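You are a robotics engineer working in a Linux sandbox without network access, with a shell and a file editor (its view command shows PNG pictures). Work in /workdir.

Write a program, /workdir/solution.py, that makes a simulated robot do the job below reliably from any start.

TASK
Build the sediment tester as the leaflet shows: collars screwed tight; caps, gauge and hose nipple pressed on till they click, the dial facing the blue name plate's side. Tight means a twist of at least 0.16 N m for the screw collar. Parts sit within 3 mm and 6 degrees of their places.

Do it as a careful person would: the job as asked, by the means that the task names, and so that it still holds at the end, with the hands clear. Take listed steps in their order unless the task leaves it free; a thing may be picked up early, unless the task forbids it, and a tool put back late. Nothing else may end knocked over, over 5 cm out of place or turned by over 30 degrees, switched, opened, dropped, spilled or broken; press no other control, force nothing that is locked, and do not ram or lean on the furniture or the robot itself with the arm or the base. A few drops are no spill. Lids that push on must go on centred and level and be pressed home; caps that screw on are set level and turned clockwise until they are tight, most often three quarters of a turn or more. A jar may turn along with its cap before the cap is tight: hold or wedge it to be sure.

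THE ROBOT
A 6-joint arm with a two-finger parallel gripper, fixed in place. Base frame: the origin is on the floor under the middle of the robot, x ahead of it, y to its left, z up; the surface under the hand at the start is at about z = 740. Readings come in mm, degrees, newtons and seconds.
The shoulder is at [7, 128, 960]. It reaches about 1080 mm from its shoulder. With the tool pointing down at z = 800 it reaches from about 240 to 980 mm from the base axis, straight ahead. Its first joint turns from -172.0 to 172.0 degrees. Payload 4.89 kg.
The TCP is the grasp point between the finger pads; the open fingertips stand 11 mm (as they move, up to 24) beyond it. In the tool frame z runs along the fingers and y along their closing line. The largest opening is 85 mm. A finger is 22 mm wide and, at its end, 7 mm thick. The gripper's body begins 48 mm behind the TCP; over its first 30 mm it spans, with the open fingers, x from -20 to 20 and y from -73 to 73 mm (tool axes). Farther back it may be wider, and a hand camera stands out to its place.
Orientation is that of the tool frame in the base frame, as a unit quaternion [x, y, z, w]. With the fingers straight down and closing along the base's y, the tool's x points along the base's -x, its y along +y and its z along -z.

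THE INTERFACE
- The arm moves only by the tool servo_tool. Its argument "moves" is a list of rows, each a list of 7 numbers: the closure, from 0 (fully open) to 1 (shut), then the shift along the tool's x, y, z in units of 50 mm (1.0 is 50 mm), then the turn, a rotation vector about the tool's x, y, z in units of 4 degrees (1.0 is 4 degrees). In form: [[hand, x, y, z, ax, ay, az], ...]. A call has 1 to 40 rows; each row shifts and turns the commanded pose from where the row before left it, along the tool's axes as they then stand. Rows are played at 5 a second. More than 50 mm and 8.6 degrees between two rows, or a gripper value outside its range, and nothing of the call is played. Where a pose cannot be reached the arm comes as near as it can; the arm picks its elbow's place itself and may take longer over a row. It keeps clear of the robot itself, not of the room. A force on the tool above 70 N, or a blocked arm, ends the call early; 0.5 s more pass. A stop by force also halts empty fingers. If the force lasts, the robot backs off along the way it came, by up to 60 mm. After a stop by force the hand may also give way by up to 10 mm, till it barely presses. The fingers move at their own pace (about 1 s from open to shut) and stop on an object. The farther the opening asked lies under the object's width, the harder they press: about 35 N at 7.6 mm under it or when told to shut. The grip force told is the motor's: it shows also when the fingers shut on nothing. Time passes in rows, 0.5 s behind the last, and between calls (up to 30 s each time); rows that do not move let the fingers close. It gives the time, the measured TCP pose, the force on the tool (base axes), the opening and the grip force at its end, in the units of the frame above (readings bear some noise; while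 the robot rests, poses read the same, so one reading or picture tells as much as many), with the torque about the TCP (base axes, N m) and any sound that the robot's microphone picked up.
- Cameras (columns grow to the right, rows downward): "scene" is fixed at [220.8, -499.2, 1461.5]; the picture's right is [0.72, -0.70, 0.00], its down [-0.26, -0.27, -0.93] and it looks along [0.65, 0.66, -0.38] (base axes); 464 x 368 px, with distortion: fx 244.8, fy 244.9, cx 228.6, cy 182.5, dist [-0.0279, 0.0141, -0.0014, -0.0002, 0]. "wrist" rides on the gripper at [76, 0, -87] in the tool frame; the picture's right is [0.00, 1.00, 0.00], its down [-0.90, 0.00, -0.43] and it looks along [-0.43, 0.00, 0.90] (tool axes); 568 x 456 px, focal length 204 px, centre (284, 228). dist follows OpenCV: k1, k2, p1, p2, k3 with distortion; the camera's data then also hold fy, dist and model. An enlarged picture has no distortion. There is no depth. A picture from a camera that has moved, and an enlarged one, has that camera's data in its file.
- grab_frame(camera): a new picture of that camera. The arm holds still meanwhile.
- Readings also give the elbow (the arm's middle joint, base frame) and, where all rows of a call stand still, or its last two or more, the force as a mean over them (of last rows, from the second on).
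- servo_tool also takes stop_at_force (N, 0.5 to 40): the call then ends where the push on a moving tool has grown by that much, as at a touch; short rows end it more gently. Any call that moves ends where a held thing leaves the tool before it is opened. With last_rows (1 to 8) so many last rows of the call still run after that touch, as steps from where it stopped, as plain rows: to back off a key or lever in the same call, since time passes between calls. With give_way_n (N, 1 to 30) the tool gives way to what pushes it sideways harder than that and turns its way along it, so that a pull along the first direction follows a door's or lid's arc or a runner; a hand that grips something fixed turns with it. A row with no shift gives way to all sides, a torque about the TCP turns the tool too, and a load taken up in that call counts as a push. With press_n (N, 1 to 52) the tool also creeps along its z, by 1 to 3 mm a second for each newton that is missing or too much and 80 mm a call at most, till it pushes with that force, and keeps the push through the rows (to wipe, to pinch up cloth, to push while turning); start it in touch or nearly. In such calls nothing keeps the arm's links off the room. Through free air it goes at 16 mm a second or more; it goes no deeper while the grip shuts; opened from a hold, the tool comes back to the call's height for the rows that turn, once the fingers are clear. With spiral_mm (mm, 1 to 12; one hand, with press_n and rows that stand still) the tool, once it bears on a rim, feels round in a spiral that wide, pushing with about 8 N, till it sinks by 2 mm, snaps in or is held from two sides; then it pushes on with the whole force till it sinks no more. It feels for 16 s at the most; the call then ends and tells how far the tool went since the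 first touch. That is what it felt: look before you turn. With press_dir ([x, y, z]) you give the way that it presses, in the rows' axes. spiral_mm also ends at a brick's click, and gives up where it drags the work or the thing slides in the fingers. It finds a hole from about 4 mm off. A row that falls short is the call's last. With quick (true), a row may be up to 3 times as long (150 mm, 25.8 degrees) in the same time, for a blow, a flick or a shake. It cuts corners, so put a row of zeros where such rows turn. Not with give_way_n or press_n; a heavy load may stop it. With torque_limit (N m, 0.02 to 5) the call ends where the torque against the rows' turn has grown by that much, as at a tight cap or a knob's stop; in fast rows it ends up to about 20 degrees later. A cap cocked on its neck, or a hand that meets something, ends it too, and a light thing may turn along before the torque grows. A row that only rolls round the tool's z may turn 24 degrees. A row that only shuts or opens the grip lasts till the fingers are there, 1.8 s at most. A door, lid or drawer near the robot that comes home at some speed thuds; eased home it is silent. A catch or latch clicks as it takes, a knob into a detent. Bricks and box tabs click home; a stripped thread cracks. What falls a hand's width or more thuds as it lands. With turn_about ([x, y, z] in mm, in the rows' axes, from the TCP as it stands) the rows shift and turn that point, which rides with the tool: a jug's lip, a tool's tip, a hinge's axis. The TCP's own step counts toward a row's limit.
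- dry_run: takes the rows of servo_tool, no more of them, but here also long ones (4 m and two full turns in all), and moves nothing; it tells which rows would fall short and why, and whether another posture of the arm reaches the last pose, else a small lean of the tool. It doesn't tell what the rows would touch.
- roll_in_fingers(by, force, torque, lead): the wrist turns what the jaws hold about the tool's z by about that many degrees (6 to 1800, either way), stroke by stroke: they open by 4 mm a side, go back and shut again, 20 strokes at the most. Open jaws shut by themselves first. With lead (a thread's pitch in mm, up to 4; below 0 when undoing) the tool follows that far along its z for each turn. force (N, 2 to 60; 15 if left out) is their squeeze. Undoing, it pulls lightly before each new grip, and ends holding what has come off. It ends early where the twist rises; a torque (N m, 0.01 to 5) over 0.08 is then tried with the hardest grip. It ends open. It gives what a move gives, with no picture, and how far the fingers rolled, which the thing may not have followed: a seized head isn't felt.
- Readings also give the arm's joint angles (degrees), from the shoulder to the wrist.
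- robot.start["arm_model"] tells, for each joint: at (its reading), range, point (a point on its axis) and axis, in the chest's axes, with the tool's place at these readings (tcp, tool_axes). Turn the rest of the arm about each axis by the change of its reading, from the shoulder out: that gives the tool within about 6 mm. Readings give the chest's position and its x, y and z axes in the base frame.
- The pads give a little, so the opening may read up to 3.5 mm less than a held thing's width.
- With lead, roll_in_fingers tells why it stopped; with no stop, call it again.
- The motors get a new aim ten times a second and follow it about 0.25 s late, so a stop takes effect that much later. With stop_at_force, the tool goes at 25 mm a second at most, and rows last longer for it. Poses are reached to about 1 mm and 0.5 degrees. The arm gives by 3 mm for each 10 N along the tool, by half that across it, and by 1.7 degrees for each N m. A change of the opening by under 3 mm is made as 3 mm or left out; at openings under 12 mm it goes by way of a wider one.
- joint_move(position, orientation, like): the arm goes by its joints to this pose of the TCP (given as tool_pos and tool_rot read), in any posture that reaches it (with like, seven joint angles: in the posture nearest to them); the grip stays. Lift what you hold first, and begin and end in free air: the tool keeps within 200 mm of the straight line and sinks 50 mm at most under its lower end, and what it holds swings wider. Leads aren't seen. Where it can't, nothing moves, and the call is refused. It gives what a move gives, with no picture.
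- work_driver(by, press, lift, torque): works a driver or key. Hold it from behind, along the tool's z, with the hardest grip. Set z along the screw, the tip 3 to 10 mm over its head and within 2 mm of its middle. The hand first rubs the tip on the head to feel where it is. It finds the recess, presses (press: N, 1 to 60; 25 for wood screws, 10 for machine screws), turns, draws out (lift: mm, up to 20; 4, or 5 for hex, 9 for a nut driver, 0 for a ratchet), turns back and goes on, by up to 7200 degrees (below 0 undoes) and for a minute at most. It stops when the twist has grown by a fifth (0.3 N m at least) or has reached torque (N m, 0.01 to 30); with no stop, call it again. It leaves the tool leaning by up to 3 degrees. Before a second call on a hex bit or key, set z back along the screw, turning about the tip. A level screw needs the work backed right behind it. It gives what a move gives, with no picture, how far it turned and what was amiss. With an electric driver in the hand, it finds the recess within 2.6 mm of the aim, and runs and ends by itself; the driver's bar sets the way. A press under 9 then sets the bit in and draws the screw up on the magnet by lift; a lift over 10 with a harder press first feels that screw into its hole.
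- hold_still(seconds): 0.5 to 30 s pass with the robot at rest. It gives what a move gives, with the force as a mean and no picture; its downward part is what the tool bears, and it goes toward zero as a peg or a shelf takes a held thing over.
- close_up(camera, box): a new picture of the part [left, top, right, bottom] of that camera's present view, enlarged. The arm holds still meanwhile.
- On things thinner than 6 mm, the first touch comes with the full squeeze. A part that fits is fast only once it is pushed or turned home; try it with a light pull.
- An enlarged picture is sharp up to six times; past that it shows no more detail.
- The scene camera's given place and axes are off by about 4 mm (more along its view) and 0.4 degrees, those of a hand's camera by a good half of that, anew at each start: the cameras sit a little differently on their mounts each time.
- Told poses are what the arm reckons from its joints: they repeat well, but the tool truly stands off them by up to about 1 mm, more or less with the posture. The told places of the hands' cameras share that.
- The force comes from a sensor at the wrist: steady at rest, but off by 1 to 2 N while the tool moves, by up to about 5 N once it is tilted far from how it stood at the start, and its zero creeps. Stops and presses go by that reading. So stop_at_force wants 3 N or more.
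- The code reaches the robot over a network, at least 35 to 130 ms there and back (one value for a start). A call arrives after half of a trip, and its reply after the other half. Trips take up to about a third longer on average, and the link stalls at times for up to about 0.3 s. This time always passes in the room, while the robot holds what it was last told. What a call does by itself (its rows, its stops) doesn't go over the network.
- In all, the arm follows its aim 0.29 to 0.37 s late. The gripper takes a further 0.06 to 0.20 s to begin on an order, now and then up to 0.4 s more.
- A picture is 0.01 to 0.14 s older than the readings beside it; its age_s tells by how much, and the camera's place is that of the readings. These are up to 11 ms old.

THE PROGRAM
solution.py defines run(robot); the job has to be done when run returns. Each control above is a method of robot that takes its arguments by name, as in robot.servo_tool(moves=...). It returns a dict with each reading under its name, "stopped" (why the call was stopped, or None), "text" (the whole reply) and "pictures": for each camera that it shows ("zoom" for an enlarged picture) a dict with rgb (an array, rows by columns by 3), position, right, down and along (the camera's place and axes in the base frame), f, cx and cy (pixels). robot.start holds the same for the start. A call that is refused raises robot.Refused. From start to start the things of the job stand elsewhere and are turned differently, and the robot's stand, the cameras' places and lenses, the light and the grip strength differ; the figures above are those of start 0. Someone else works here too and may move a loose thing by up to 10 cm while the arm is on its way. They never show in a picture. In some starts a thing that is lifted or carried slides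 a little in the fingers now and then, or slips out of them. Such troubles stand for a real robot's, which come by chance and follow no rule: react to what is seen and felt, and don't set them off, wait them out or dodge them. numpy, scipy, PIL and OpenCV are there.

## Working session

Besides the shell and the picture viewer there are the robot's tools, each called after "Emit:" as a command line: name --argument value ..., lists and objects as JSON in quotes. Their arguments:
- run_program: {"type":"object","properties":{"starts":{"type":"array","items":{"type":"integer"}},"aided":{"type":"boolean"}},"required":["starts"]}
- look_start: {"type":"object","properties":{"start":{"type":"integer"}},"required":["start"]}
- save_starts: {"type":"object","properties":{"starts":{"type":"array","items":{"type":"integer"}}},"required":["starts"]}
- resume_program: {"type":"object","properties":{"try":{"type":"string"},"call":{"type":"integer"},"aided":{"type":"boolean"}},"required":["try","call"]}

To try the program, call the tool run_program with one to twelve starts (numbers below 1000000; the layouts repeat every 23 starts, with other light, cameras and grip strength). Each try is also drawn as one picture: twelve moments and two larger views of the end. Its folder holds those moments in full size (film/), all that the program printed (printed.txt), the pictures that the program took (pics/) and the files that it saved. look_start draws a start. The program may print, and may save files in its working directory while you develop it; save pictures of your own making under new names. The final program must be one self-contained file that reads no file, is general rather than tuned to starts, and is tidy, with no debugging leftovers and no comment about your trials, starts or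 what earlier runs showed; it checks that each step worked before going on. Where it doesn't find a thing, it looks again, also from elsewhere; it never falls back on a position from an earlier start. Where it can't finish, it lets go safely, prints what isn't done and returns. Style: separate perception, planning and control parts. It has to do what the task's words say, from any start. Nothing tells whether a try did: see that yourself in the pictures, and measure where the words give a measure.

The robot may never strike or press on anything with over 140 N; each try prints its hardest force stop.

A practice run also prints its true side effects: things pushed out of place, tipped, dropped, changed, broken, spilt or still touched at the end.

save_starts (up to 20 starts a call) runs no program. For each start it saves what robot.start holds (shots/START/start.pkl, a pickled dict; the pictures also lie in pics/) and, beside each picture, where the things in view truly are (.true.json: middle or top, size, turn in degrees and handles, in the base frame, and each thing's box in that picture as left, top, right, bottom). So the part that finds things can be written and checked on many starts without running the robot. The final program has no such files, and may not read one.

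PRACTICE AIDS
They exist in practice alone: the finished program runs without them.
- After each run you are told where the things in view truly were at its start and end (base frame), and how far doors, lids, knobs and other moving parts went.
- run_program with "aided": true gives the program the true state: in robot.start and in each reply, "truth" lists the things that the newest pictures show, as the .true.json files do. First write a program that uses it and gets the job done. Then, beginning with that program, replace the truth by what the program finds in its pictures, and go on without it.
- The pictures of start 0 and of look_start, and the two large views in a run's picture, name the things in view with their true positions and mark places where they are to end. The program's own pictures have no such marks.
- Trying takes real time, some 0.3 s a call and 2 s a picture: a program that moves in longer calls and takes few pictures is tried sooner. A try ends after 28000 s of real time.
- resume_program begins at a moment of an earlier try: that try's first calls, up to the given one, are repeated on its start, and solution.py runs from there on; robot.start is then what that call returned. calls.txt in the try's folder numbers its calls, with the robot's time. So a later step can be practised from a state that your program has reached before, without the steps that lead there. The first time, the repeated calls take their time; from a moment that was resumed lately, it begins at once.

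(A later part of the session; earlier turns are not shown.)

```bash
cd /workdir && cat src/70_job.py
```

```text
SQUEEZE = 14.0


class Handler:
    """Takes parts up and sets them down."""

    SEEN, BORNE_OUT, SLACK = 0.25, 0.35, 4.0

    def __init__(self, pilot, planner, surveyor):
        self.pilot, self.planner, self.surveyor = pilot, planner, surveyor
        self.arm, self.camera, self.scene = pilot.arm, pilot.camera, pilot.scene
        self.transfer = None

    def approach(self, tool):
        """Brings the fingers in along their own line, feeling for anything in the way."""
        self.pilot.move([backed(tool, 35), backed(tool, 7)], step=5, rest=0, stop_at_force=7)
        self.pilot.move([tool], step=2, stop_at_force=5)

    def withdraw(self, opening):
        self.arm.grip(opening)
        self.pilot.carried = None
        self.pilot.move([backed(self.arm.aim, 12), backed(self.arm.aim)], step=13, rest=2)

    def nip(self, thing, width):
        """Catches a flat pad with the fingers' corners on the top that it lies on. Returns its pose in the tool frame."""
        arm = self.arm
        for under in (2, 2.6, 1.5) * 2:
            arm.grip(width + 4.5)
            arm.touch(-7 * Z, 3, step=0.6)
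            arm.grip(width - under)
            held = inverse(arm.pose) @ thing.pose
            arm.follow([shifted(arm.aim, 4 * Z)], step=1)
            if arm.squeeze > 1.5:
                break
        return held

    def take(self, transfer):
        """Takes a part up as planned. Returns False if it lies otherwise than the plan supposed."""
        pilot, arm, thing, width = self.pilot, self.arm, transfer.thing, transfer.grip.width
        planned, thing.pose = transfer.take.tool, transfer.take.tool @ transfer.held
        self.planner.tried.append(planned)
        pilot.go(backed(planned), transfer.take.opening)
        self.surveyor.sight(thing)
        tool = thing.pose @ inverse(transfer.held)
        gap = pilot.room(thing).clearance([tool], transfer.take.opening)[0]
        if norm(tool[:3, 3] - planned[:3, 3]) > 4 or norm(rotation_between(tool, planned)) > 6 or gap < 0.3:
            self.planner.tried.pop()
            return False
        self.approach(tool)
        if isinstance(transfer.grip, Nip):
            pilot.held = self.nip(thing, width)
        else:
            arm.grip(width - (3 if thing.kind is PAD else SQUEEZE))
            pilot.held = inverse(arm.pose) @ thing.pose
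        if not arm.holds or abs(arm.opening + 1 - width) > 4:
            self.surveyor.lose(thing)
            raise Trouble("the fingers do not close on it")
        pilot.carried, self.transfer = thing, transfer
        thing.propped = thing.trusted = arm.clicked = False
        pilot.move([shifted(arm.aim, LIFT * Z)], step=7, rest=0)
        return True

    def fit_base(self, seat, views, reach):
        """The pose of what a seat's part goes onto, and how well the first of the views bears it out."""
        base = seat.base
        company = [thing for thing in seat.stack.values() if thing is not base and base.kind is SUPPORT]
        neighbours = self.scene.near(base.top, [base, *company, self.pilot.carried, *self.scene.of(*FIXTURES)])
        return find_standing(views, base, blockers_of(neighbours), reach, 2.0 if seat.kind is COLLAR else 0.5, company)

    def look_at_base(self, seat, tool):
        """Fixes the pose of what a seat's part goes onto, if possible with the hand turned as tool is. Returns the view."""
        base, site = seat.base, seat.site
        for tools in ([tool], None):
            if self.pilot.go_to_see(base.top, (160, 200, 250), (20, 8), tools):
                view = self.camera.view(base.top, 75)
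                pose, merit = self.fit_base(seat, [view], 6)
                if merit > self.BORNE_OUT:
                    base.pose = pose
                    if seat.kind is COLLAR and norm(pose[:2, 3] - site.pose[:2, 3]) > 1.5:
                        site.pose = placed(site.pose, [*pose[:2, 3], site.pose[2, 3]])
                    return view
        if base.seat and base is list(seat.stack.values())[-1]:
            self.surveyor.lose(base)
        self.surveyor.scan(self.scene.fixture_at(base.top).middle)
        raise Trouble("cannot make out the %s" % base.kind.name)

    def hover(self, goal, base_view):
        """Brings the held part over its goal and looks how it lies in the fingers. Returns the goal as it then is."""
        pilot, places, kind = self.pilot, self.transfer.places, self.pilot.carried.kind
        seat = places.seat
        for _ in range(4):
            goal = placed(goal, seat.release[:3, 3]) if seat else goal
            pilot.go(shifted(goal @ inverse(pilot.held), places.rise * Z))
            view = self.camera.view(carry(self.arm.pose @ pilot.held, kind.model.middle) - 10 * Z, kind.model.span + 45)
            before, (held, merit) = pilot.held, find_in_hand(view, kind, pilot.held)
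            pilot.held = held if merit > self.SEEN else before
            if norm(pilot.held[:3, 3] - before[:3, 3]) < 3 and norm(rotation_between(pilot.held, before)) < 4:
                if seat:
                    view.hiders = [(kind.model, view.tool @ pilot.held)]
                    seat.base.pose = self.fit_base(seat, [base_view, view], 1)[0]
                return placed(goal, seat.release[:3, 3]) if seat else goal
            stop = plan_leave(pilot.room(), pilot.held, self.transfer.grip.width, places)
            if stop is None:
                break
            goal, self.transfer.leave = stop.tool @ pilot.held, stop
        raise Trouble("it has slid too far in the fingers")

    def height_over(self, goal):
        return carry(self.arm.pose, self.pilot.held[:3, 3])[2] - goal[2, 3]

    def lower(self, goal, entry, drift):
        """Lets the held part down by feel, drifting sideways. Returns whether it came to rest at about its goal.

        A stem that rubs in its hole gets a firmer push.
        """
        pilot, arm = self.pilot, self.arm
        above = shifted(goal, (entry + 2) * Z) @ inverse(pilot.held)
        pilot.move([above], step=5, rest=0, stop_at_force=7)
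        arm.settle(above, pilot.held[:3, 3])
        touched = arm.touch(drift - (entry + 11) * Z)
        pilot.check_hold()
        if not touched:
            self.scene.bare = self.scene.bare[np.linalg.norm(self.scene.bare - goal[:3, 3], axis=1) > 90]
            raise Trouble("there is nothing under it")
        if pilot.carried.kind in STEMMED and self.SLACK <= self.height_over(goal) < entry - 0.5:
            arm.touch(-(self.height_over(goal) + 0.5) * Z, 11)
        return self.height_over(goal) < self.SLACK

    def leave(self, base_view):
        """Sets the held part down as planned and lets go."""
        pilot, arm, transfer = self.pilot, self.arm, self.transfer
        thing, seat, goal = transfer.thing, transfer.places.seat, transfer.leave.tool @ transfer.held
        for attempt in range(5):
            goal = self.hover(goal, base_view)
            aim = shifted(goal, 0.1 * (attempt + 5) * (attempt > 1) * heading(137 * attempt))
            drift = flat(seat.site.pose[:3, 3] - goal[:3, 3]) if seat and seat.kind is COLLAR else np.zeros(3)
            if self.lower(aim, seat.fitting.entry if seat else 4, drift):
                thing.pose = arm.pose @ pilot.held
                if thing.kind is PAD:
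                    arm.grip(transfer.grip.width + 1.5)
                return self.withdraw(transfer.leave.opening)
            height = (goal @ inverse(pilot.held))[2, 3] + transfer.places.rise
            pilot.move([placed(arm.aim, [*arm.aim[:2, 3], height])], step=8, rest=0)
        raise Trouble("it does not go down into its place")

    def move(self, transfer):
        """Carries out a transfer. Returns False if it has to be planned anew."""
        seat = transfer.places.seat
        base_view = seat and self.look_at_base(seat, transfer.leave.tool)
        if not self.take(transfer):
            return False
        self.leave(base_view)
        return True

    def put_back(self):
        """Sets the held part down where it was taken."""
        pilot, arm, thing, home = self.pilot, self.arm, self.pilot.carried, self.transfer.take
        arm.follow([shifted(arm.aim, LIFT * Z)], step=7)
        pilot.go(shifted(home.tool, LIFT * Z))
        arm.touch(-(LIFT + 2) * Z)
        thing.pose = arm.pose @ pilot.held
        self.surveyor.lose(thing)
        self.withdraw(home.opening)

    def free_hand(self):
        """After a step has failed: puts back a part that is still held, or notes that it has slipped; and backs away."""
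        pilot, arm, thing = self.pilot, self.arm, self.pilot.carried
        arm.rest(1.0)
        if thing is not None and arm.holds:
            return self.put_back()
        if thing is not None:
            thing.pose, pilot.carried = arm.pose @ pilot.held, None
            self.surveyor.lose(thing)
        if arm.holds:
            arm.grip(arm.opening + 8)
        room = pilot.room()
        if room.clearance([arm.aim], arm.opening)[0] < 20 or thing is not None:
            ways = [backed(arm.aim), shifted(arm.aim, STAND_OFF * Z)]
            gaps = room.clearance([blend(arm.aim, way, 0.3) for way in ways], arm.opening)
            arm.follow([ways[int(np.argmax(gaps))]], step=13, stop_at_force=15)


class Assembler:
    """Fills the seats one after another, checking each step and trying again where one fails."""

    TRIES = 16

    def __init__(self, robot):
        self.scene = Scene()
        self.pilot = Pilot(robot, self.scene)
        self.arm, self.camera = self.pilot.arm, self.pilot.camera
        self.surveyor, self.planner = Surveyor(self.pilot), Planner(self.scene, self.pilot.linkage)
        self.handler = Handler(self.pilot, self.planner, self.surveyor)
        self.troubled = False

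    def inspect(self, seat):
        """Looks how a seat's part sits, at a gauge's face; if it is gone or askew, it has to be found again."""
        scene, part = self.scene, seat.part
        if part.kind is GAUGE:
            tools = [tool_down(part.middle, bearing(part.pose[:3, 1]) + yaw) for yaw in (-25, 0, 25, 155, 180, 205)]
            self.pilot.go_to_see(part.middle, (220, 270), (35, 28), tools)
        view, neighbours = self.camera.view(part.middle, part.kind.model.span + 35), scene.near(part.middle, [part])
        blockers = blockers_of([thing for thing in neighbours if thing.kind is not MANIFOLD])
        part.pose = find_standing([view], part, blockers, 3, 0.7 if part.kind is PAD else 2.0)[0]
        if likeness(view, part, neighbours, scene.grey) < Surveyor.FAINT or not seat.holds(part):
            self.surveyor.lose(part)
            raise Trouble("it does not sit in its place")

    def move_part(self, seat):
        """Moves a loose part into the seat, or else to where it can be taken better."""
        transfer = self.planner.next_transfer(seat)
        if transfer is None:
            for thing in self.scene.loose(seat.kind):
                self.surveyor.lose(thing)
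            raise Trouble("none lies where it can be taken")
        if not self.handler.move(transfer):
            return
        if transfer.places.final:
            seat.fill(transfer.thing)
            if seat.kind is PAD:
                seat.part.pose = seat.pose
            self.inspect(seat)
        elif not transfer.places.seat:
            self.surveyor.lose(transfer.thing)

    def upright_tool(self, thing, point, opening, yaws=range(0, 360, 15)):
        """The handiest tool pose that has the fingertips straight down at a point on a fitted part."""
        tools = np.array([tool_down(point + fingertip(opening) * Z, yaw) for yaw in yaws])
        stop = best_stop(self.pilot.room(thing), tools, stop_costs(self.pilot.linkage, tools, STAND_OFF), opening, LIFT, 25)
        if stop is None:
            raise Trouble("there is no room for the hand")
        return stop.tool

    def centre_pad(self, seat):
        """Draws a pad that lies on its support's rim into the recess, with a light touch of the shut fingers."""
        pilot, arm, pad = self.pilot, self.arm, seat.part
        for _ in range(3):
            miss = flat(seat.pose[:3, 3] - pad.pose[:3, 3])
            if norm(miss) < 1.0:
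                return
            tool = self.upright_tool(pad, pad.top + 5 * Z, 0)
            pilot.go(backed(tool, 20), 0)
            pilot.move([tool], step=6)
            arm.touch(-9 * Z, 3, step=0.6)
            arm.follow([shifted(arm.aim, miss + 0.3 * unit(miss))], step=0.5)
            pilot.move([backed(arm.aim, 4), backed(arm.aim, 70)], step=13, rest=2)
            self.inspect(seat)

    def tighten(self, seat):
        """Screws a collar down stroke by stroke, then by small steps till the twist shows that it is tight."""
        pilot, arm, collar = self.pilot, self.arm, seat.part
        width, opening = 55.5, 63.0
        axis = seat.site.pose[:2, 3]
        for stroke in range(7):
            tool = tool_down([*axis, collar.top[2] - 5.5 + fingertip(width)], 0)
            tool = pilot.linkage.rolled(tool, -150)
            if stroke:
                roll = pilot.linkage.roll(arm.aim)
                pilot.move([pilot.linkage.rolled(tool, angle) for angle in np.linspace(roll, -150, 5)], swing=7.5)
            else:
                pilot.go(backed(tool), opening)
                self.handler.approach(tool)
            arm.grip(width - SQUEEZE)
            if not arm.holds:
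                raise Trouble("the fingers miss the collar")
            height, running = arm.position[2], True
            while running and pilot.linkage.roll(arm.pose) < 100:
                running = arm.follow([arm.aim @ turn(Z, 60)], swing=8, press_n=5, torque_limit=0.25)
            while not running and arm.twist < 0.28 and pilot.linkage.roll(arm.pose) < 160:
                arm.follow([arm.aim @ turn(Z, 3)], swing=3)
            twist = arm.twist
            collar.pose = shifted(collar.pose, (arm.position[2] - height) * Z)
            arm.grip(opening)
            arm.aim = arm.pose.copy()
            if twist >= 0.28:
                pilot.move([backed(arm.aim, 70)], step=13, rest=2)
                self.inspect(seat)
                if collar.pose[2, 3] > seat.pose[2, 3] - 4:
                    raise Trouble("it binds before it is down")
                seat.base.pose = placed(seat.site.pose, [*axis, seat.base.pose[2, 3]])
                return
        raise Trouble("it does not get tight")

    def turn_true(self, seat):
        """Takes the gauge by its faces and turns it in its port till the dial faces the name plate's side."""
        pilot, arm, gauge = self.pilot, self.arm, seat.part
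        yaw = bearing(gauge.pose[:3, 0])
        tool = self.upright_tool(gauge, carry(gauge.pose, 27 * Z), 18, [yaw, yaw + 180])
        pilot.go(backed(tool), 30)
        self.handler.approach(tool)
        arm.grip(18 - SQUEEZE)
        if not arm.holds:
            raise Trouble("the fingers miss the gauge")
        upright = with_axis(gauge.pose[:3, 3], Z, gauge.pose[:3, 0])
        gauge.pose = placed(seat.pose, [*seat.pose[:2, 3], gauge.pose[2, 3]])
        arm.follow([gauge.pose @ inverse(upright) @ tool], swing=3, stop_at_force=20)
        self.handler.withdraw(30)

    def press_home(self, seat):
        """Pushes a part down with the shut fingers till it clicks, and feels how high it then stands."""
        pilot, arm, part = self.pilot, self.arm, seat.part
        top = np.array([*part.top[:2], seat.pose[2, 3] + part.kind.top])
        yaws = bearing(seat.pose[:3, 0]) + np.arange(0, 360, 180 if part.kind is GAUGE else 15)
        tool = self.upright_tool(part, top, 0, yaws)
        pilot.go(backed(tool, 25), 0)
        for force in (26, 38):
            pilot.move([backed(tool, 7)], step=6)
            arm.touch(-30 * Z, force)
            pilot.move([backed(tool, 4)], step=4)
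            arm.touch(-9 * Z, 3, step=0.6)
            proud = arm.position[2] - tool[2, 3]
            if proud < -3:
                self.surveyor.lose(part)
                raise Trouble("the fingers do not meet it")
            if arm.clicked or proud < 0.7:
                pilot.move([backed(tool)], step=13, rest=2)
                part.pose = placed(part.pose, seat.pose[:3, 3])
                return self.inspect(seat)
        raise Trouble("it does not click")

    def fasten(self, seat):
        if seat.kind is PAD:
            self.centre_pad(seat)
        if seat.kind is COLLAR:
            self.tighten(seat)
        if seat.kind is GAUGE:
            self.turn_true(seat)
        if seat.kind in PUSH_FITS:
            self.press_home(seat)
        if seat.kind is GAUGE and angle_between(seat.part.pose[:3, 0], seat.pose[:3, 0]) > 4:
            raise Trouble("its dial looks to the side")

    def fill(self, seat):
        """One more go at a seat."""
        self.surveyor.find_again()
        if seat.part is None and not self.scene.loose(seat.kind):
            self.surveyor.find_parts([seat.kind])
            self.scene.note_seated()
            if seat.part is None and not self.scene.loose(seat.kind):
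                seat.tries += self.TRIES // 3
                raise Trouble("cannot find one")
        if seat.part is None:
            self.move_part(seat)
        if seat.part is not None:
            self.fasten(seat)
            seat.done = True

    def rise(self):
        """Takes the hand straight up, well clear of everything."""
        top = placed(self.arm.aim, [*self.arm.position[:2], self.scene.bench + 330])
        self.arm.follow([self.pilot.linkage.within_reach(top)], step=25)

    def prepare(self):
        self.rise()
        self.surveyor.survey()

    def attempt(self, name, step, *arguments):
        """Does a step, first getting the hand free if the last one has failed."""
        try:
            if self.troubled:
                self.handler.free_hand()
            self.troubled = False
            step(*arguments)
        except (Trouble, self.arm.robot.Refused) as trouble:
            print("%s: %s" % (name, trouble))
            self.troubled = True

    def build(self):
        """Works through the seats till all are filled or one of them fails again and again."""
        for _ in range(3):
            if not self.scene.seats:
                self.attempt("survey", self.prepare)
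        while self.scene.open_seats and self.scene.open_seats[0].tries < self.TRIES:
            seat = self.scene.open_seats[0]
            seat.tries += 1
            self.attempt(seat.kind.name, self.fill, seat)

    def finish(self):
        """Leaves the hand empty and clear of the tester."""
        self.attempt("backing away", self.rise)
        if self.arm.holds:
            self.arm.grip(self.arm.opening + 12)


def run(robot):
    assembler = Assembler(robot)
    assembler.build()
    assembler.finish()
    scene = assembler.scene
    left = [seat.kind.name for seat in scene.open_seats] if scene.seats else [kind.name for kind in PARTS]
    print("Not fitted: %s." % ", ".join(left) if left else "The tester is built.")
```

```bash
cd /workdir && cat src/60_survey.py src/50_arm.py
```

```text
# =============================================================================
# The job
# =============================================================================

class Surveyor:
    """Takes the camera round the bench and keeps the scene up to date.

    clutter are spots that turned out to be nothing, upsets the points where parts were lost. Once it is wary,
    parts may lie in any pose, and each find is checked from two sides.
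    """

    HEIGHT, LOW, FIELD = 415.0, 340.0, 640.0
    HINTED, PLAIN = 0.35, 0.44
    FAINT, DOUBTFUL, LIKELY, CERTAIN = 0.15, 0.25, 0.3, 0.55

    def __init__(self, pilot):
        self.pilot, self.camera, self.scene = pilot, pilot.camera, pilot.scene
        self.clutter, self.upsets, self.blanks, self.wary = [], [], [], False

    def overview(self, point, height=HEIGHT):
        """A picture of the bench around a point, or None where the arm cannot get."""
        point = np.array([point[0], point[1], self.scene.bench])
        tools = [tool_down(point, bearing(point - self.pilot.linkage.base) + yaw) for yaw in (-15, 0, 15)]
        for slant in (10, 18, 26, 34):
            if self.pilot.go_to_see(point, [height / np.cos(np.radians(slant))], [slant], tools):
                return self.camera.view(point, self.FIELD * height / self.HEIGHT)
        return None

    def find_fixtures(self):
        """Sweeps over the bench, from the middle outward, till both boards and the manifold are found."""
        base, scene = self.pilot.linkage.base, self.scene
        scene.things = []
        for radius, swing in itertools.product((700, 520), (0, 22, 44, -22, 66, -44, 88)):
            view = self.overview(base + radius * heading(swing))
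            for guess in find_fixtures(view, scene, self.HINTED) if view else []:
                view = self.overview(guess.middle)
                for thing in find_fixtures(view, scene, self.PLAIN) if view else []:
                    if norm(thing.middle - guess.middle) < 50:
                        scene.add(thing)
                        scene.grey = bench_grey(view) if scene.grey is None or thing.kind is MANIFOLD else scene.grey
            if not scene.missing(FIXTURES):
                return
        raise Trouble("cannot find the " + " or the ".join(kind.name for kind in scene.missing(FIXTURES)))

    def check_fixture(self, view, fixture):
        """Notes where a board or the manifold stands now."""
        found, merit = find_fixture(view, fixture.kind, self.scene)
        if merit > self.PLAIN:
            pose = max((found.pose @ turn(Z, yaw) for yaw in range(0, 360, 90)), key=lambda way: way[:3, 0] @ fixture.pose[:3, 0])
            if norm((pose - fixture.pose)[:2] * [120, 0, 0, 1]) > 6:
                self.scene.move_fixture(fixture, pose)
        if not self.scene.seats or fixture.kind in BOARDS:
            level = placed(fixture.pose, [*fixture.pose[:2, 3], self.scene.bench])
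            fixture.pose = fit_model([view], fixture.kind.model, level, LEVEL_FIT, reach=6).pose

    def next_spot(self, view, hue, tried, changed=False):
        """The most promising point of an overview for an unknown part of this hue; or None."""
        best, best_merit = None, 0.0
        for merit, pixel, spot_hue in find_spots(view, self.scene, changed):
            point = view.at_height(pixel, self.scene.bench + 20)
            merit *= 0.4 ** sum(norm(point - other) < 20 for other in self.clutter)
            if (spot_hue == hue and merit > best_merit and norm(pixel - view.size / 2) < 0.45 * view.size[1]
                    and all(norm(point - other) > 15 for other in tried)):
                best, best_merit = point, merit
        return best

    def guesses(self, view, point, kinds):
        """The missing parts of these kinds that a close picture may show about a point; as (merit, thing), best first."""
        ray, kinds = (view.eye, point - view.eye), self.scene.missing(kinds)
        finds = [find for propped in range(1 + self.wary) for find in identify(view, ray, kinds, self.scene, bool(propped))]
        finds.sort(key=lambda find: -find[0])
        return [find for find in finds if find[0] > max(self.DOUBTFUL, 0.6 * finds[0][0])]

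    def leaves_doubt(self, finds):
        (merit, thing), *others = finds
        return merit < self.CERTAIN or thing.kind is GAUGE or any(other > 0.8 * merit for other, _ in others)

    def confirm(self, first, finds):
        """Looks at a find from a second side. Notes and returns the part that explains both pictures, if one does."""
        scene, things = self.scene, [thing for _, thing in finds]
        point = things[0].middle
        if not self.pilot.go_to_see(point, (230, 280, 330), (25, 10), besides=first.eye):
            return None
        second = self.camera.view(point, 130)
        finds = cross_check(things, first, second, scene)
        if all(merit < self.CERTAIN for merit, _ in finds):
            kinds = [kind for kind in PARTS if kind.hue == things[0].kind.hue]
            finds += cross_check([thing for _, thing in self.guesses(second, point, kinds)], second, first, scene)
        merit, thing = max(finds, key=lambda find: find[0], default=(0, None))
        if merit < self.LIKELY:
            return None
        scene.add(thing)
        return thing

    def search(self, view, changed=False):
        """Enlarges the spots of an overview one by one, then checks the finds that leave a doubt."""
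        scene, doubtful = self.scene, []
        for hue in (*HUES, None):
            kinds, tried, misses = [kind for kind in PARTS if kind.hue == hue], [], 0
            while scene.missing(kinds) and misses < (2 if hue else 4):
                point = self.next_spot(view, hue, tried, changed)
                if point is None:
                    break
                tried.append(point)
                close_view = self.camera.view(point, 130)
                finds = self.guesses(close_view, point, kinds)
                if not finds:
                    self.clutter.append(point)
                    misses += 1
                elif self.wary or self.leaves_doubt(finds):
                    scene.things.append(finds[0][1])
                    doubtful.append((point, close_view, finds))
                else:
                    scene.add(finds[0][1])
        scene.bare = np.vstack([scene.bare, find_bare_bench(view, scene)])
        for point, close_view, finds in doubtful:
            scene.things.remove(finds[0][1])
            if not self.confirm(close_view, finds):
                self.clutter.append(point)

    def scan(self, point, height=HEIGHT):
        """Looks around a point: at a fixture that stands there, and for missing parts."""
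        view = self.overview(point, height)
        if view is not None:
            for fixture in self.scene.of(*FIXTURES):
                if norm(fixture.pose[:2, 3] - point[:2]) < 20:
                    self.check_fixture(view, fixture)
            self.search(view)

    def photograph_manifold(self):
        """Takes pictures of the bare manifold from both sides, against which a part that falls on it will show."""
        manifold, self.blanks = self.scene.of(MANIFOLD)[0], []
        for side in (-90, 90):
            tools = [tool_down(manifold.middle, bearing(manifold.pose[:3, 0]) + side + swing) for swing in (-15, 0, 15)]
            if self.pilot.go_to_see(manifold.middle, [self.HEIGHT], (16, 22), tools):
                self.blanks.append((self.camera.view(manifold.middle, 520), manifold.pose))

    def scan_manifold(self):
        manifold = self.scene.of(MANIFOLD)[0]
        for blank, pose in self.blanks:
            motion = manifold.pose @ inverse(pose)
            if self.scene.missing() and self.pilot.reach(motion @ blank.tool):
                view = self.camera.view(manifold.middle, 520)
                self.search(view, changes(view, blank, motion, self.scene.bench + 20))

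    def study(self, point):
        """Looks closely for a missing part at a point, or on whatever lies below it."""
        scene = self.scene
        point = np.array([*point[:2], 10 + max(height for height, _ in scene.tops((point, -Z), scene.things))])
        if self.pilot.go_to_see(point, (230, 280, 330), (0, 12, 24)):
            view = self.camera.view(point, 130)
            finds = self.guesses(view, point, PARTS)
            thing = finds and self.confirm(view, finds)
            if thing:
                thing.trusted = norm(flat(thing.middle - point)) < 3

    def find_perched_pad(self, point):
        """A pad that lies in its place on the board, near a point; or None."""
        scene, view, tried = self.scene, self.overview(point), []
        for _ in range(8 if view else 0):
            tried.append(self.next_spot(view, None, tried))
            if tried[-1] is None:
                break
            for merit, thing in self.guesses(self.camera.view(tried[-1], 130), tried[-1], [PAD, SUPPORT])[:1]:
                if merit > self.CERTAIN and thing.kind is PAD and scene.is_perched(thing):
                    return thing
        return None

    def calibrate(self):
        """Finds the error of the camera's told pose, and the bench's height, from views all round a pad."""
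        pilot, scene = self.pilot, self.scene
        for attempt in range(5):
            pad = self.find_perched_pad(scene.of(PAD_BOARD)[0].middle + 30 * attempt * heading(120 * attempt))
            if pad is None:
                continue
            outward, views = bearing(pad.middle - pilot.linkage.base), []
            for yaw, lean, slant in ((0, 25, 28), (0, -25, 25), (-90, 0, 0), (-90, 0, 36), (0, 0, 0), (80, 0, 36), (80, 0, 0)):
                tools = [tool_down(pad.middle, outward + yaw + swing, lean) for swing in (-15, 0, 15)]
                if pilot.go_to_see(pad.middle, [175], [slant], tools):
                    views.append(self.camera.view(pad.middle, 65))
            error, pose, misfit = camera_error(views, PAD.model, pad.pose)
            bench = pose[2, 3] - PAD.perch - BOARD_TOP
            if misfit < 1.5 and abs(bench - scene.bench) < 6:
                self.camera.error, scene.bench = self.camera.error @ error, bench
                return
        raise Trouble("cannot calibrate the camera on a pad")

    def find_parts(self, kinds=PARTS):
        """Looks over the boards and the manifold, then in ever wider rings, till no part of these kinds is missing."""
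        scene = self.scene
        for reach, height in ((0, self.HEIGHT), (150, self.LOW), (280, self.HEIGHT)):
            for kind, side in itertools.product(FIXTURES, (0, 90, 180, 270) if reach else (0,)):
                if scene.missing(kinds):
                    self.scan(carry(scene.of(kind)[0].pose, reach * heading(side)), height)
            if self.wary and not reach:
                self.scan_manifold()
        self.wary |= bool(scene.missing(kinds))

    def sight(self, thing):
        """Looks from where the hand is whether a loose part still lies about there, and notes its pose."""
        scene, view = self.scene, self.camera.view(thing.middle, 130)
        neighbours = scene.near(thing.middle, [thing])
        spread = np.minimum(freedom(thing), (4, 4, 0.5, 1.5, 1.5, 2 if thing.propped else 8))
        found = Thing(thing.kind, refit(view, thing, neighbours, 5, spread))
        if likeness(view, found, neighbours, scene.grey) > self.LIKELY:
            thing.pose = found.pose
        elif not thing.trusted:
            self.lose(thing)
            raise Trouble("it is no longer where it was")

    def lose(self, thing):
        """Notes that a part has to be found again, about where it was last."""
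        self.scene.things.remove(thing)
        if thing.seat:
            thing.seat.vacate()
        self.upsets.append(thing.middle)
        self.wary = True

    def find_again(self):
        """Looks for lost parts where they were lost, then all round there."""
        scene = self.scene
        while self.upsets:
            point = self.upsets.pop()
            nearest = scene.fixture_at(point)
            steps = [(self.study, point), (self.scan, nearest.middle), (self.scan, point, self.LOW)]
            steps += [(self.scan_manifold,)] * (nearest.kind is MANIFOLD)
            steps += [(self.scan, point + 130 * heading(side), self.LOW) for side in (0, 120, 240)]
            known = len(scene.of(*PARTS))
            for step, *arguments in steps:
                if scene.missing() and len(scene.of(*PARTS)) == known:
                    step(*arguments)
        scene.note_seated()

    def survey(self):
        self.find_fixtures()
        self.calibrate()
        self.scan(self.scene.of(MANIFOLD)[0].middle)
        self.photograph_manifold()
        self.scene.seats = seats_on(self.scene.of(MANIFOLD)[0])
        self.find_parts()


# =============================================================================
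# Control
# =============================================================================

class Trouble(Exception):
    """A step did not work out."""


class OutOfReach(Trouble):
    """The arm cannot take a pose."""


class Arm:
    """Moves the tool along paths given in the base frame and keeps the latest readings."""

    def __init__(self, robot):
        self.robot = robot
        self.closure, self.clicked = 0.0, False
        self.note(robot.start)
        self.aim = self.pose.copy()

    def note(self, reply):
        self.reply = reply
        self.pose = frame(reply["tool_pos"], Rotation.from_quat(reply["tool_rot"]).as_matrix())
        self.opening, self.squeeze = float(reply["grip_width"]), float(reply["finger_force"])
        self.force = np.array(reply.get("mean force", reply["wrist_force"]), float)
        self.twist = -float(np.dot(reply["wrist_torque"], self.pose[:3, 2]))
        self.clicked |= any(sound in reply["text"].lower() for sound in ("heard: snap", "heard: click"))
        return reply

    @property
    def position(self):
        return self.pose[:3, 3]

    @property
    def holds(self):
        """Whether the fingers have met something on their way to the opening asked."""
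        return self.squeeze > 0.8 and self.opening > 3

    def rows_along(self, path, step, swing):
        """Rows that lead through the path's poses, each with the aim that it leaves."""
        rows, aim = [], self.aim
        for goal in path:
            start, spin = aim, rotation_between(aim, goal)
            count = max(1, int(np.ceil(max(norm(goal[:3, 3] - start[:3, 3]) / step, norm(spin) / swing) - 1e-6)))
            for i in range(1, count + 1):
                next_pose = blend(start, goal, i / count)
                shift = np.round(carry(inverse(aim), next_pose[:3, 3]), 1)
                spin = np.round(rotation_between(aim, next_pose), 1)
                aim = aim @ frame(shift, Rotation.from_rotvec(spin, degrees=True).as_matrix())
                rows.append(([self.closure, *map(float, shift / 50), *map(float, spin / 4)], aim))
        return rows

    def follow(self, path, step=40.0, swing=7.5, rest=1, **options):
        """Goes through the poses, step mm and swing degrees a row at most. Returns whether it got to the end."""
        rows = self.rows_along(path, step, swing)
        rows += [([self.closure] + [0.0] * 6, rows[-1][1])] * rest
        for first in range(0, len(rows), 40):
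            batch = rows[first:first + 40]
            reply = self.note(self.robot.servo_tool(moves=[row for row, _ in batch], **options))
            self.aim = batch[-1][1]
            short = bool(reply["stopped"]) or "out of reach" in reply["text"]
            if short or "press_n" in options:
                self.aim = self.pose.copy()
                return not short
        return True

    def ask_opening(self, opening):
        """Sets the opening that the fingers go to during the next move."""
        self.closure = float(np.clip(1 - opening / 85.0, 0, 1))

    def grip(self, opening):
        self.ask_opening(opening)
        self.note(self.robot.servo_tool(moves=[[self.closure] + [0.0] * 6] * 2))

    def rest(self, seconds=0.5):
        self.note(self.robot.hold_still(seconds=seconds))

    def settle(self, goal, point, tolerance=0.2):
        """Sets the tool down on its goal again and again till the tool-frame point lies right sideways."""
        misses = []
        for attempt in range(14):
            miss = carry(self.pose, point) - carry(goal, point)
            if norm(miss[:2]) < tolerance * (1 + 0.08 * attempt) and abs(miss[2]) < 0.8:
                return
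            misses.append(carry(self.pose, point) - carry(self.aim, point))
            aim = shifted(goal, -np.sum(misses, 0) / (len(misses) + 0.5))
            if not self.follow([shifted(aim, 2 * heading(137 * attempt) + 2 * Z), aim], rest=0):
                return

    def touch(self, shift, force=4.0, step=1.2):
        """Moves slowly by the shift. Returns whether something stopped the tool on the way."""
        return not self.follow([shifted(self.aim, shift)], step=step, stop_at_force=force)


class Camera:
    """The wrist camera, with the error of its told pose taken out."""

    def __init__(self, robot, arm):
        self.robot, self.arm = robot, arm
        picture = robot.start["pictures"]["wrist"]
        self.f, self.centre = picture["f"], np.array([picture["cx"], picture["cy"]])
        self.size = np.array(picture["rgb"].shape[1::-1], float)
        self.mount = inverse(arm.pose) @ self.told_pose(picture)
        self.sightings = 1
        self.error = np.eye(4)

    @staticmethod
    def told_pose(picture):
        axes = np.column_stack([picture["right"], picture["down"], picture["along"]])
        return frame(picture["position"], Rotation.from_matrix(axes).as_matrix())

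    def view(self, point=None, width=None):
        """A new picture: the whole view, or one enlarged to show so many mm around a point."""
        if point is None:
            picture = self.robot.grab_frame(camera="wrist")["pictures"]["wrist"]
        else:
            local = carry(inverse(self.arm.pose @ self.mount @ self.error), point)
            depth = max(local[2], 20.0)
            off_axis = np.hypot(1, norm(local[:2]) / depth)
            half = self.size / 2 / np.clip(self.size[1] * depth / (self.f * width * off_axis), 1, 6)
            middle = np.clip(self.centre + self.f * local[:2] / depth, half, self.size - half)
            box = [float(c) for c in (*(middle - half), *(middle + half))]
            picture = self.robot.close_up(camera="wrist", box=box)["pictures"]["zoom"]
        told = self.told_pose(picture)
        self.sightings += 1
        self.mount = blend(self.mount, inverse(self.arm.pose) @ told, 1 / self.sightings)
        pose = placed(told, (told[:3, 3] + carry(self.arm.pose, self.mount[:3, 3])) / 2)
        return View(picture["rgb"], pose @ self.error, picture["f"], picture["cx"], picture["cy"],
                    pose @ inverse(self.mount), self.arm.opening)

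    def facing(self, tool, point, distance, slant):
        """The tool, shifted to have a point so far from the camera, slant degrees from its z toward the fingers."""
        sight = np.array([-np.sin(np.radians(slant)), 0, np.cos(np.radians(slant))])
        return placed(tool, point - tool[:3, :3] @ (self.mount[:3, 3] + distance * sight))


class Pilot:
    """Takes the hand, with what it carries, round the things on the bench."""

    def __init__(self, robot, scene):
        self.scene, self.linkage = scene, Linkage(robot.start)
        self.arm = Arm(robot)
        self.camera = Camera(robot, self.arm)
        self.carried, self.held = None, None

    @property
    def load(self):
        return None if self.carried is None else carry(self.held, self.carried.kind.model.skin[::5])

    def room(self, without=None):
        return Room(self.linkage, self.scene, without or self.carried)

    def check_hold(self):
        if self.carried is not None and not self.arm.holds:
            raise Trouble("it is not in the fingers")

    def move(self, path, **options):
        """Follows a path that has to be free."""
        arrived = self.arm.follow(path, **options)
        self.check_hold()
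        if self.arm.reply["stopped"]:
            raise Trouble("a move ended early (%s)" % self.arm.reply["stopped"])
        if not arrived:
            raise OutOfReach("the arm does not get there")

    def go(self, tool, opening=None):
        """Takes the tool through free air to a pose, with the fingers going to an opening on the way."""
        arm = self.arm
        if opening is not None:
            arm.ask_opening(opening)
        self.move(self.room().route(arm.aim, tool, max(arm.opening, opening or 0), self.load), rest=2)
        if norm(arm.position - tool[:3, 3]) > 1.3 or norm(rotation_between(arm.pose, tool)) > 0.9:
            arm.aim = arm.pose.copy()

    def reach(self, tool):
        """Takes the open hand to a pose, if one is given. Returns whether it got there."""
        try:
            if tool is not None:
                self.go(tool, 85)
        except OutOfReach:
            return False
        return tool is not None

    def go_to_see(self, point, distances, slants, tools=None, besides=None):
        """Brings the camera to see a point, the hand turned like one of the tools. Returns whether it could.

        The first distances and slants are preferred; besides is an eye to keep away from.
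        """
        outward = bearing(point - self.linkage.base)
        tools = tools or [tool_down(point, outward, lean) @ turn(Z, roll) for lean in (0, 30) for roll in range(0, 360, 15)]
        poses, costs = zip(*((self.camera.facing(tool, point, distance, slant), i + j) for tool in tools
                             for (i, distance), (j, slant) in itertools.product(enumerate(distances), enumerate(slants))))
        return self.reach(self.room().viewpoint(np.array(poses), np.array(costs), point, self.arm.aim, besides))
```

```bash
cd /workdir && cat dev/lg.sh; W=170 dev/lg.sh 046_start17 185 260 all | head -120
```

```text
#!/bin/bash
# lg.sh RUN [from call] [to call] [all]: the log, without routine moves unless "all"
f=$(ls -d /workdir/runs/$1* | LC_ALL=C sort | head -1)/log.txt
awk -v a=${2:-0} -v b=${3:-99999} -v all=$4 '/^   #/{n=substr($1,2)+0} n>=a&&n<=b{ if (all!="" || $0 !~ /^   / || $0 ~ /stopped|heard|reach/) print }' $f | grep -v '^   view' | sed 's/the force on the tool changed by as much as was asked.*/FORCE/; s/  */ /g; s/\[ /[/g; s/ \]/]/g' | cut -c1-${W:-150}
 #185 t338 [339.1 455.4 815.4] F [-0.5 1.5 -0.3] Tw -0.02 w 32.0 17.0
 #186 t343 [757. 216.1 871.9] F [-0.1 0.6 0.5] Tw -0.00 w 32.0 17.3
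HAND v79 cotton pad [-0.14 0.03 20.45] d [0.3 -0.45 0.01] rot [-0.2 1.1 0.] m 0.72
STAND v79 pad support [756.66 216.3 819.59] d [-0.14 0.01 0.25] axis [0.1 -0.2] yaw 12.8 m 0.89
 #188 t345 [756. 216.7 857.5] F [0.4 0.7 0.7] Tw 0.00 w 32.0 17.7
 #189 t346 [756.7 215.8 858.6] F [0.1 0.5 0.3] Tw -0.01 w 32.0 17.2
 #190 t347 [756. 216.8 858.8] F [-0.3 0.8 0.4] Tw -0.02 w 32.0 17.2
 #191 t348 [756.6 216. 858.7] F [-0.3 0.4 0.3] Tw -0.02 w 32.0 16.7
 #192 t349 [756.4 216. 858.5] F [0.1 0.9 0.4] Tw -0.02 w 32.0 16.8
 #193 t351 [756.1 216.1 853.7] F [0. 0.7 0.7] Tw -0.01 w 32.0 17.2 stopped in row 8: FORCE
LOWER True [-0.1 -0.06 -1.74] F [0. 0.7 0.7]
 #194 t353 [756.1 216.1 853.7] F [-0. 0.7 0.3] Tw -0.01 w 33.6 0.0
 #195 t355 [756.1 216.1 853.7] F [-0. 0.7 0.2] Tw 0.00 w 45.6 0.0
 #196 t356 [754.9 216.1 903.5] F [0.3 1. 0.] Tw -0.02 w 45.6 0.1
STAND v80 cotton pad [756.96 215.97 828.] d [0.29 -0.29 -0.49] axis [0.2 0.] yaw -62.2 m 0.74
INSPECT cotton pad off [0.29 -0.29 -0.49] tilt 0.2 m 0.66
SEAT 6 filter funnel try 1 call 197 14:28:46 cpu 88
PLAN 0.1s filter funnel [913.6 84.7 796.9] tilt 0 dir 0 seat [0. -0. 65.] [-0. 0. -1.] | lean 0 roll -3 open 47 c 0.7 | lean 0 roll 1 open 47 c 0.7
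 #198 t359 [734.2 300.6 892.9] F [-0.1 0.8 0.] Tw -0.01 w 85.1 0.0
STAND v81 pad support [714.8 296.3 819.52] d [0.05 0.15 -0.14] axis [-0.1 0.1] yaw 13.2 m 0.63
 #200 t362 [912.9 84.3 874.3] F [0.1 0.3 0.3] Tw 0.00 w 47.2 0.1
SIGHT v82 filter funnel [913.3 85. 796.7] tilt 0 dir 0 d [-0.29 0.33 -0.13] rot 0.0 m 0.72
 #202 t365 [913. 84.4 831.3] F [0. 1.1 -0.2] Tw 0.00 w 47.2 0.1
 #203 t367 [912.9 84.6 824.5] F [-0.4 0.7 0.3] Tw 0.00 w 47.2 0.0
 #204 t368 [912.9 84.6 824.7] F [-0.2 0.7 0.3] Tw 0.00 w 32.0 30.1
 #205 t370 [912.9 84.5 849.3] F [0.2 0.8 -1.] Tw -0.02 w 32.0 29.6
 #207 t375 [714.5 297.3 923.4] F [-2.5 3.7 24.] Tw -0.06 w 26.9 23.0
FORCED DROP
PRINT filter funnel: the arm does not get there
 #208 t377 [714.3 296.2 924.] F [-2.8 0.3 27.4] Tw -0.02 w 23.7 16.6
 #209 t378 [714. 296.3 932.2] F [0. 0.4 -0.5] Tw -0.02 w 16.0 0.0 stopped in row 4: the held thing left the tool
 #210 t381 [913.2 84.4 849.4] F [1. 0.7 -0.3] Tw -0.01 w 18.9 0.0
PRINT filter funnel: it is not in the fingers
 #211 t383 [913.2 84.4 849.4] F [0.7 0.9 -0.] Tw -0.02 w 18.9 0.2
LOSE filter funnel [913.4 84.9 821.4] tilt 0 dir 0
 #212 t386 [913.2 84.4 899.] F [-0.1 0.8 -1.1] Tw -0.01 w 18.9 0.1
SEAT 6 filter funnel try 3 call 212 14:29:21 cpu 89
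 #213 t388 [907.2 83.9 930.8] F [1.3 0.2 0.6] Tw 0.02 w 85.1 0.0
IDENT v83 [919. 85.] 1s
IDENT v83 P [919. 85.] 2s
 #215 t393 [860. -24.4 1066.9] F [-0.8 1.1 0.2] Tw -0.02 w 85.1 0.1
FIX v84 funnel board funnel board [920. -25.8 749.5] tilt 0 dir 134 0.73
SEARCH v84 [914. -25.] ['funnel']
 #217 t396 [878.3 81.2 992.1] F [0.3 0.4 0.2] Tw -0.02 w 85.1 0.1
SEARCH v85 [908. 85.] ['funnel']
 #219 t397 [889.7 71. 992.2] F [-0.3 0.5 -0.] Tw -0.03 w 85.1 0.1
SEARCH v86 [1031. 84.] ['funnel']
 #221 t399 [863.3 200.4 991.7] F [-0. 1.1 0.2] Tw -0.01 w 85.1 0.1
SEARCH v87 [845. 197.] ['funnel']
 #223 t402 [863.1 -29.1 992.5] F [-0.3 0.5 -0.4] Tw -0.01 w 85.1 0.0
SEARCH v88 [846. -27.] ['funnel']
PLAN 0.1s filter funnel [972.3 23.1 796.9] tilt 0 dir 0 seat [-7. -0. 64.] [0.1 0. -1.] | lean 8 roll 157 open 47 c 1.3 | lean 7 roll 1 open 47 c 0.7
 #225 t406 [742.2 302.5 889.5] F [-0.6 0.8 -0.8] Tw -0.02 w 85.1 0.0
STAND v89 pad support [715.81 295.71 819.35] d [1.01 -0.59 -0.17] axis [-0. 0.5] yaw 13.2 m 0.35
 #227 t407 [734.8 299.2 893.2] F [0.4 0.5 -0.9] Tw -0.03 w 85.1 0.0
STAND v90 pad support [715.94 295.49 819.29] d [1.14 -0.81 -0.23] axis [-0.5 0.2] yaw 13.2 m 0.40
 #229 t414 [964. 20.6 874.] F [0.7 0.6 0.] Tw 0.00 w 47.2 0.1
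LOSE filter funnel [972.3 23.1 796.9] tilt 0 dir 15
SIGHT v91 filter funnel [972.3 23.1 796.9] tilt 0 dir 15 d [0. 0. 0.] rot 0.0 m 0.00
PRINT filter funnel: it is no longer where it was
 #231 t416 [963.9 20.6 873.9] F [0.8 0.7 0.1] Tw -0.01 w 47.2 0.1
SEAT 6 filter funnel try 4 call 231 14:29:59 cpu 95
 #232 t417 [899.8 1.4 912.1] F [0. 0.8 -0.2] Tw -0.03 w 85.1 0.0
IDENT v92 [972. 23.] 0.20 filter funnel [949.7 30.3 797.] tilt 0 dir 0 | 0.11 filter funnel [950. 36.4 797.] tilt 180 dir -51 1s
IDENT v92 P [972. 23.] 0.18 P filter funnel [949.3 30.5 799.3] tilt 2 dir 0 | 0.17 P filter funnel [952.7 31.9 805.8] tilt 35 dir -13 2s
 #234 t425 [862.9 -9.2 1066.6] F [0. 0.6 -0.7] Tw -0.01 w 85.1 0.1
FIX v93 funnel board funnel board [920.1 -25.8 749.5] tilt 0 dir 134 0.70
SEARCH v93 [914. -24.] ['funnel']
IDENT v94 [961. 36.] 0.77 filter funnel [943.6 32.6 796.8] tilt 0 dir 0 1s
IDENT v94 P [961. 36.] 0.77 P filter funnel [943.6 32.6 796.9] tilt 0 dir 0 2s
 #237 t430 [864.4 35.2 891.] F [2.3 -0.5 1.6] Tw 0.02 w 85.1 0.2
CROSS v94 v95 2 0.73 filter funnel [943.8 32.7 796.4] tilt 0 dir 0 | 0.64 P filter funnel [943.8 32.7 796.4] tilt 0 dir -0
PLAN 0.1s filter funnel [943.8 32.7 796.4] tilt 0 dir 0 seat [-7. -0. 64.] [0.1 0. -1.] | lean 7 roll 112 open 47 c 0.9 | lean 7 roll 1 open 47 c 0.7
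 #239 t434 [743. 301.9 889.4] F [-0.7 1. -0.4] Tw -0.01 w 85.1 0.1
STAND v96 pad support [715.86 295.51 819.11] d [-0.08 0.02 -0.18] axis [-0.5 0.6] yaw 13.2 m 0.43
 #241 t439 [938.8 25.2 873.1] F [0.1 0.8 0.3] Tw -0.01 w 47.2 0.0
SIGHT v97 filter funnel [943. 32.6 796.9] tilt 0 dir 60 d [-0.93 -0.16 0.48] rot 0.2 m 0.68
 #243 t442 [941.9 29.9 831.] F [0.6 1.1 1.] Tw 0.00 w 47.2 0.1
 #244 t444 [942.2 30.7 824.] F [0. 1.2 0.4] Tw -0.00 w 47.2 0.1
 #245 t445 [942.2 30.6 824.1] F [0.2 1.1 0.6] Tw -0.00 w 32.0 30.6
 #246 t447 [941.8 30.8 848.8] F [0.8 0.8 -0.5] Tw -0.02 w 32.0 29.5
 #247 t452 [717.3 295.9 908.2] F [-0.3 0.8 0.] Tw -0.02 w 32.0 29.6
HAND v98 filter funnel [-5.84 -0.15 64.44] d [0.32 0.28 -0.02] rot [-0. 0.1 -0.] m 0.72
STAND v98 pad support [715.81 295.49 819.2] d [-0.05 -0.03 0.09] axis [-0.3 0.8] yaw 13.2 m 0.41
 #249 t454 [717.5 295.8 896.4] F [-0.2 0.9 -0.1] Tw -0.02 w 32.0 29.4 heard: thud
 #250 t455 [718.3 295.9 897.2] F [-0.1 1. -1.1] Tw -0.02 w 32.0 29.6
 #251 t458 [718.6 296. 890.1] F [-1. 0.4 0.7] Tw -0.02 w 32.0 29.8 stopped in row 8: FORCE
LOWER True [0.41 -0.04 0.94] F [-1. 0.4 0.7]
 #252 t459 [718.6 296. 890.1] F [-1.2 0.5 0.6] Tw -0.02 w 47.2 0.0
 #253 t461 [724.2 296.9 939.6] F [-0.4 1.1 -0.7] Tw -0.03 w 47.2 0.1
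STAND v99 filter funnel [716.17 295.78 825.46] d [-0.01 0.18 0.02] axis [-0.1 -0.] yaw -167.1 m 0.72
INSPECT filter funnel off [0.41 0.14 0.96] tilt 0.1 m 0.69
SEAT 7 filter funnel try 1 call 254 14:30:56 cpu 103
PLAN 0.1s filter funnel [1030.9 -38.4 797.] tilt 0 dir 0 seat [-21. -0. 61.] [0.4 0. -0.9] | lean 23 roll 154 open 47 c 1.9 | lean 22 roll -6 open 47 c 1.3
 #255 t464 [710.9 395.8 880.2] F [-0.6 1. -1.1] Tw -0.03 w 85.1 0.0
STAND v100 pad support [673.42 375.8 818.89] d [0.02 0.14 -0.46] axis [-0.2 0.9] yaw 27.6 m 0.51
 #257 t473 [968.7 61.6 970.5] F [0.8 0.3 0.] Tw 0.01 w 47.2 0.0
 #258 t477 [1006.8 -45.5 870.8] F [1.1 -0.2 1.] Tw 0.01 w 47.2 0.1
SIGHT v101 filter funnel [1030.5 -37.8 797.1] tilt 0 dir 15 d [-0.65 0.57 0.05] rot 0.3 m 0.73
 #260 t480 [1023.9 -39.3 829.9] F [1.5 0.4 1.1] Tw 0.01 w 47.2 0.1
```

```bash
cd /workdir && cat dev/debug.py | sed -n 1,400p | grep -n "drop" ; sed -n '/^def _go/,/^Pilot/p' dev/debug.py; grep -n "" runs/046_start17/calls.txt | sed -n 205,212p | cut -c1-400
```

```text
150:_take, _follow, _drop = Handler.take, Arm.follow, {}
152:    _drop.clear()
155:        n = _cur.setdefault('drops', {}).get(id(transfer.places.seat or self.scene.open_seats[0]), 0)
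156:        if rng.random() < DROP * 0.5 ** n: _drop.update(share=rng.random(), lift=rng.random() < 0.25, pilot=self.pilot, key=id(transfer.places.seat or self.scene.open_seats[0]))
160:    if _drop and _drop['pilot'].carried is not None and (_drop['lift'] or step == 40):
161:        rows = self.rows_along(path, step, swing)[:36]; k = int(_drop['share'] * len(rows)); rows = rows[:k + 2]
162:        _cur['drops'][_drop['key']] = _cur['drops'].get(_drop['key'], 0) + 1; _drop.clear()
205:205 369.8 s servo_tool
206:206 373.8 s servo_tool
207:207 375.1 s servo_tool
208:208 376.7 s hold_still
209:209 378.0 s servo_tool
210:210 381.2 s servo_tool
211:211 382.8 s hold_still
212:212 385.7 s servo_tool
```

```bash
cd /workdir && for s in 19:200:212 21:492:502 1:214:224; do IFS=: read a b c <<< "$s"; echo == $a; W=170 dev/lg.sh 046_start$a/ $b $c all 2>/dev/null | head -16; done; ls runs/046_start1 | head -50
```

```text
== 19
== 21
== 1
calls.txt
end.pkl
film
film.png
log.txt
pics
printed.txt
s00.pkl
s01.pkl
s02.pkl
s03.pkl
s04.pkl
s05.pkl
s06.pkl
s07.pkl
s0702.pkl
s08.pkl
s0802.pkl
s09.pkl
s0902.pkl
s10.pkl
s11.pkl
s1102.pkl
s1103.pkl
s1104.pkl
s12.pkl
s13.pkl
s1302.pkl
s14.pkl
s1402.pkl
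s1403.pkl
s15.pkl
s1502.pkl
s1503.pkl
s16.pkl
s1602.pkl
s1603.pkl
solution.py
v
```

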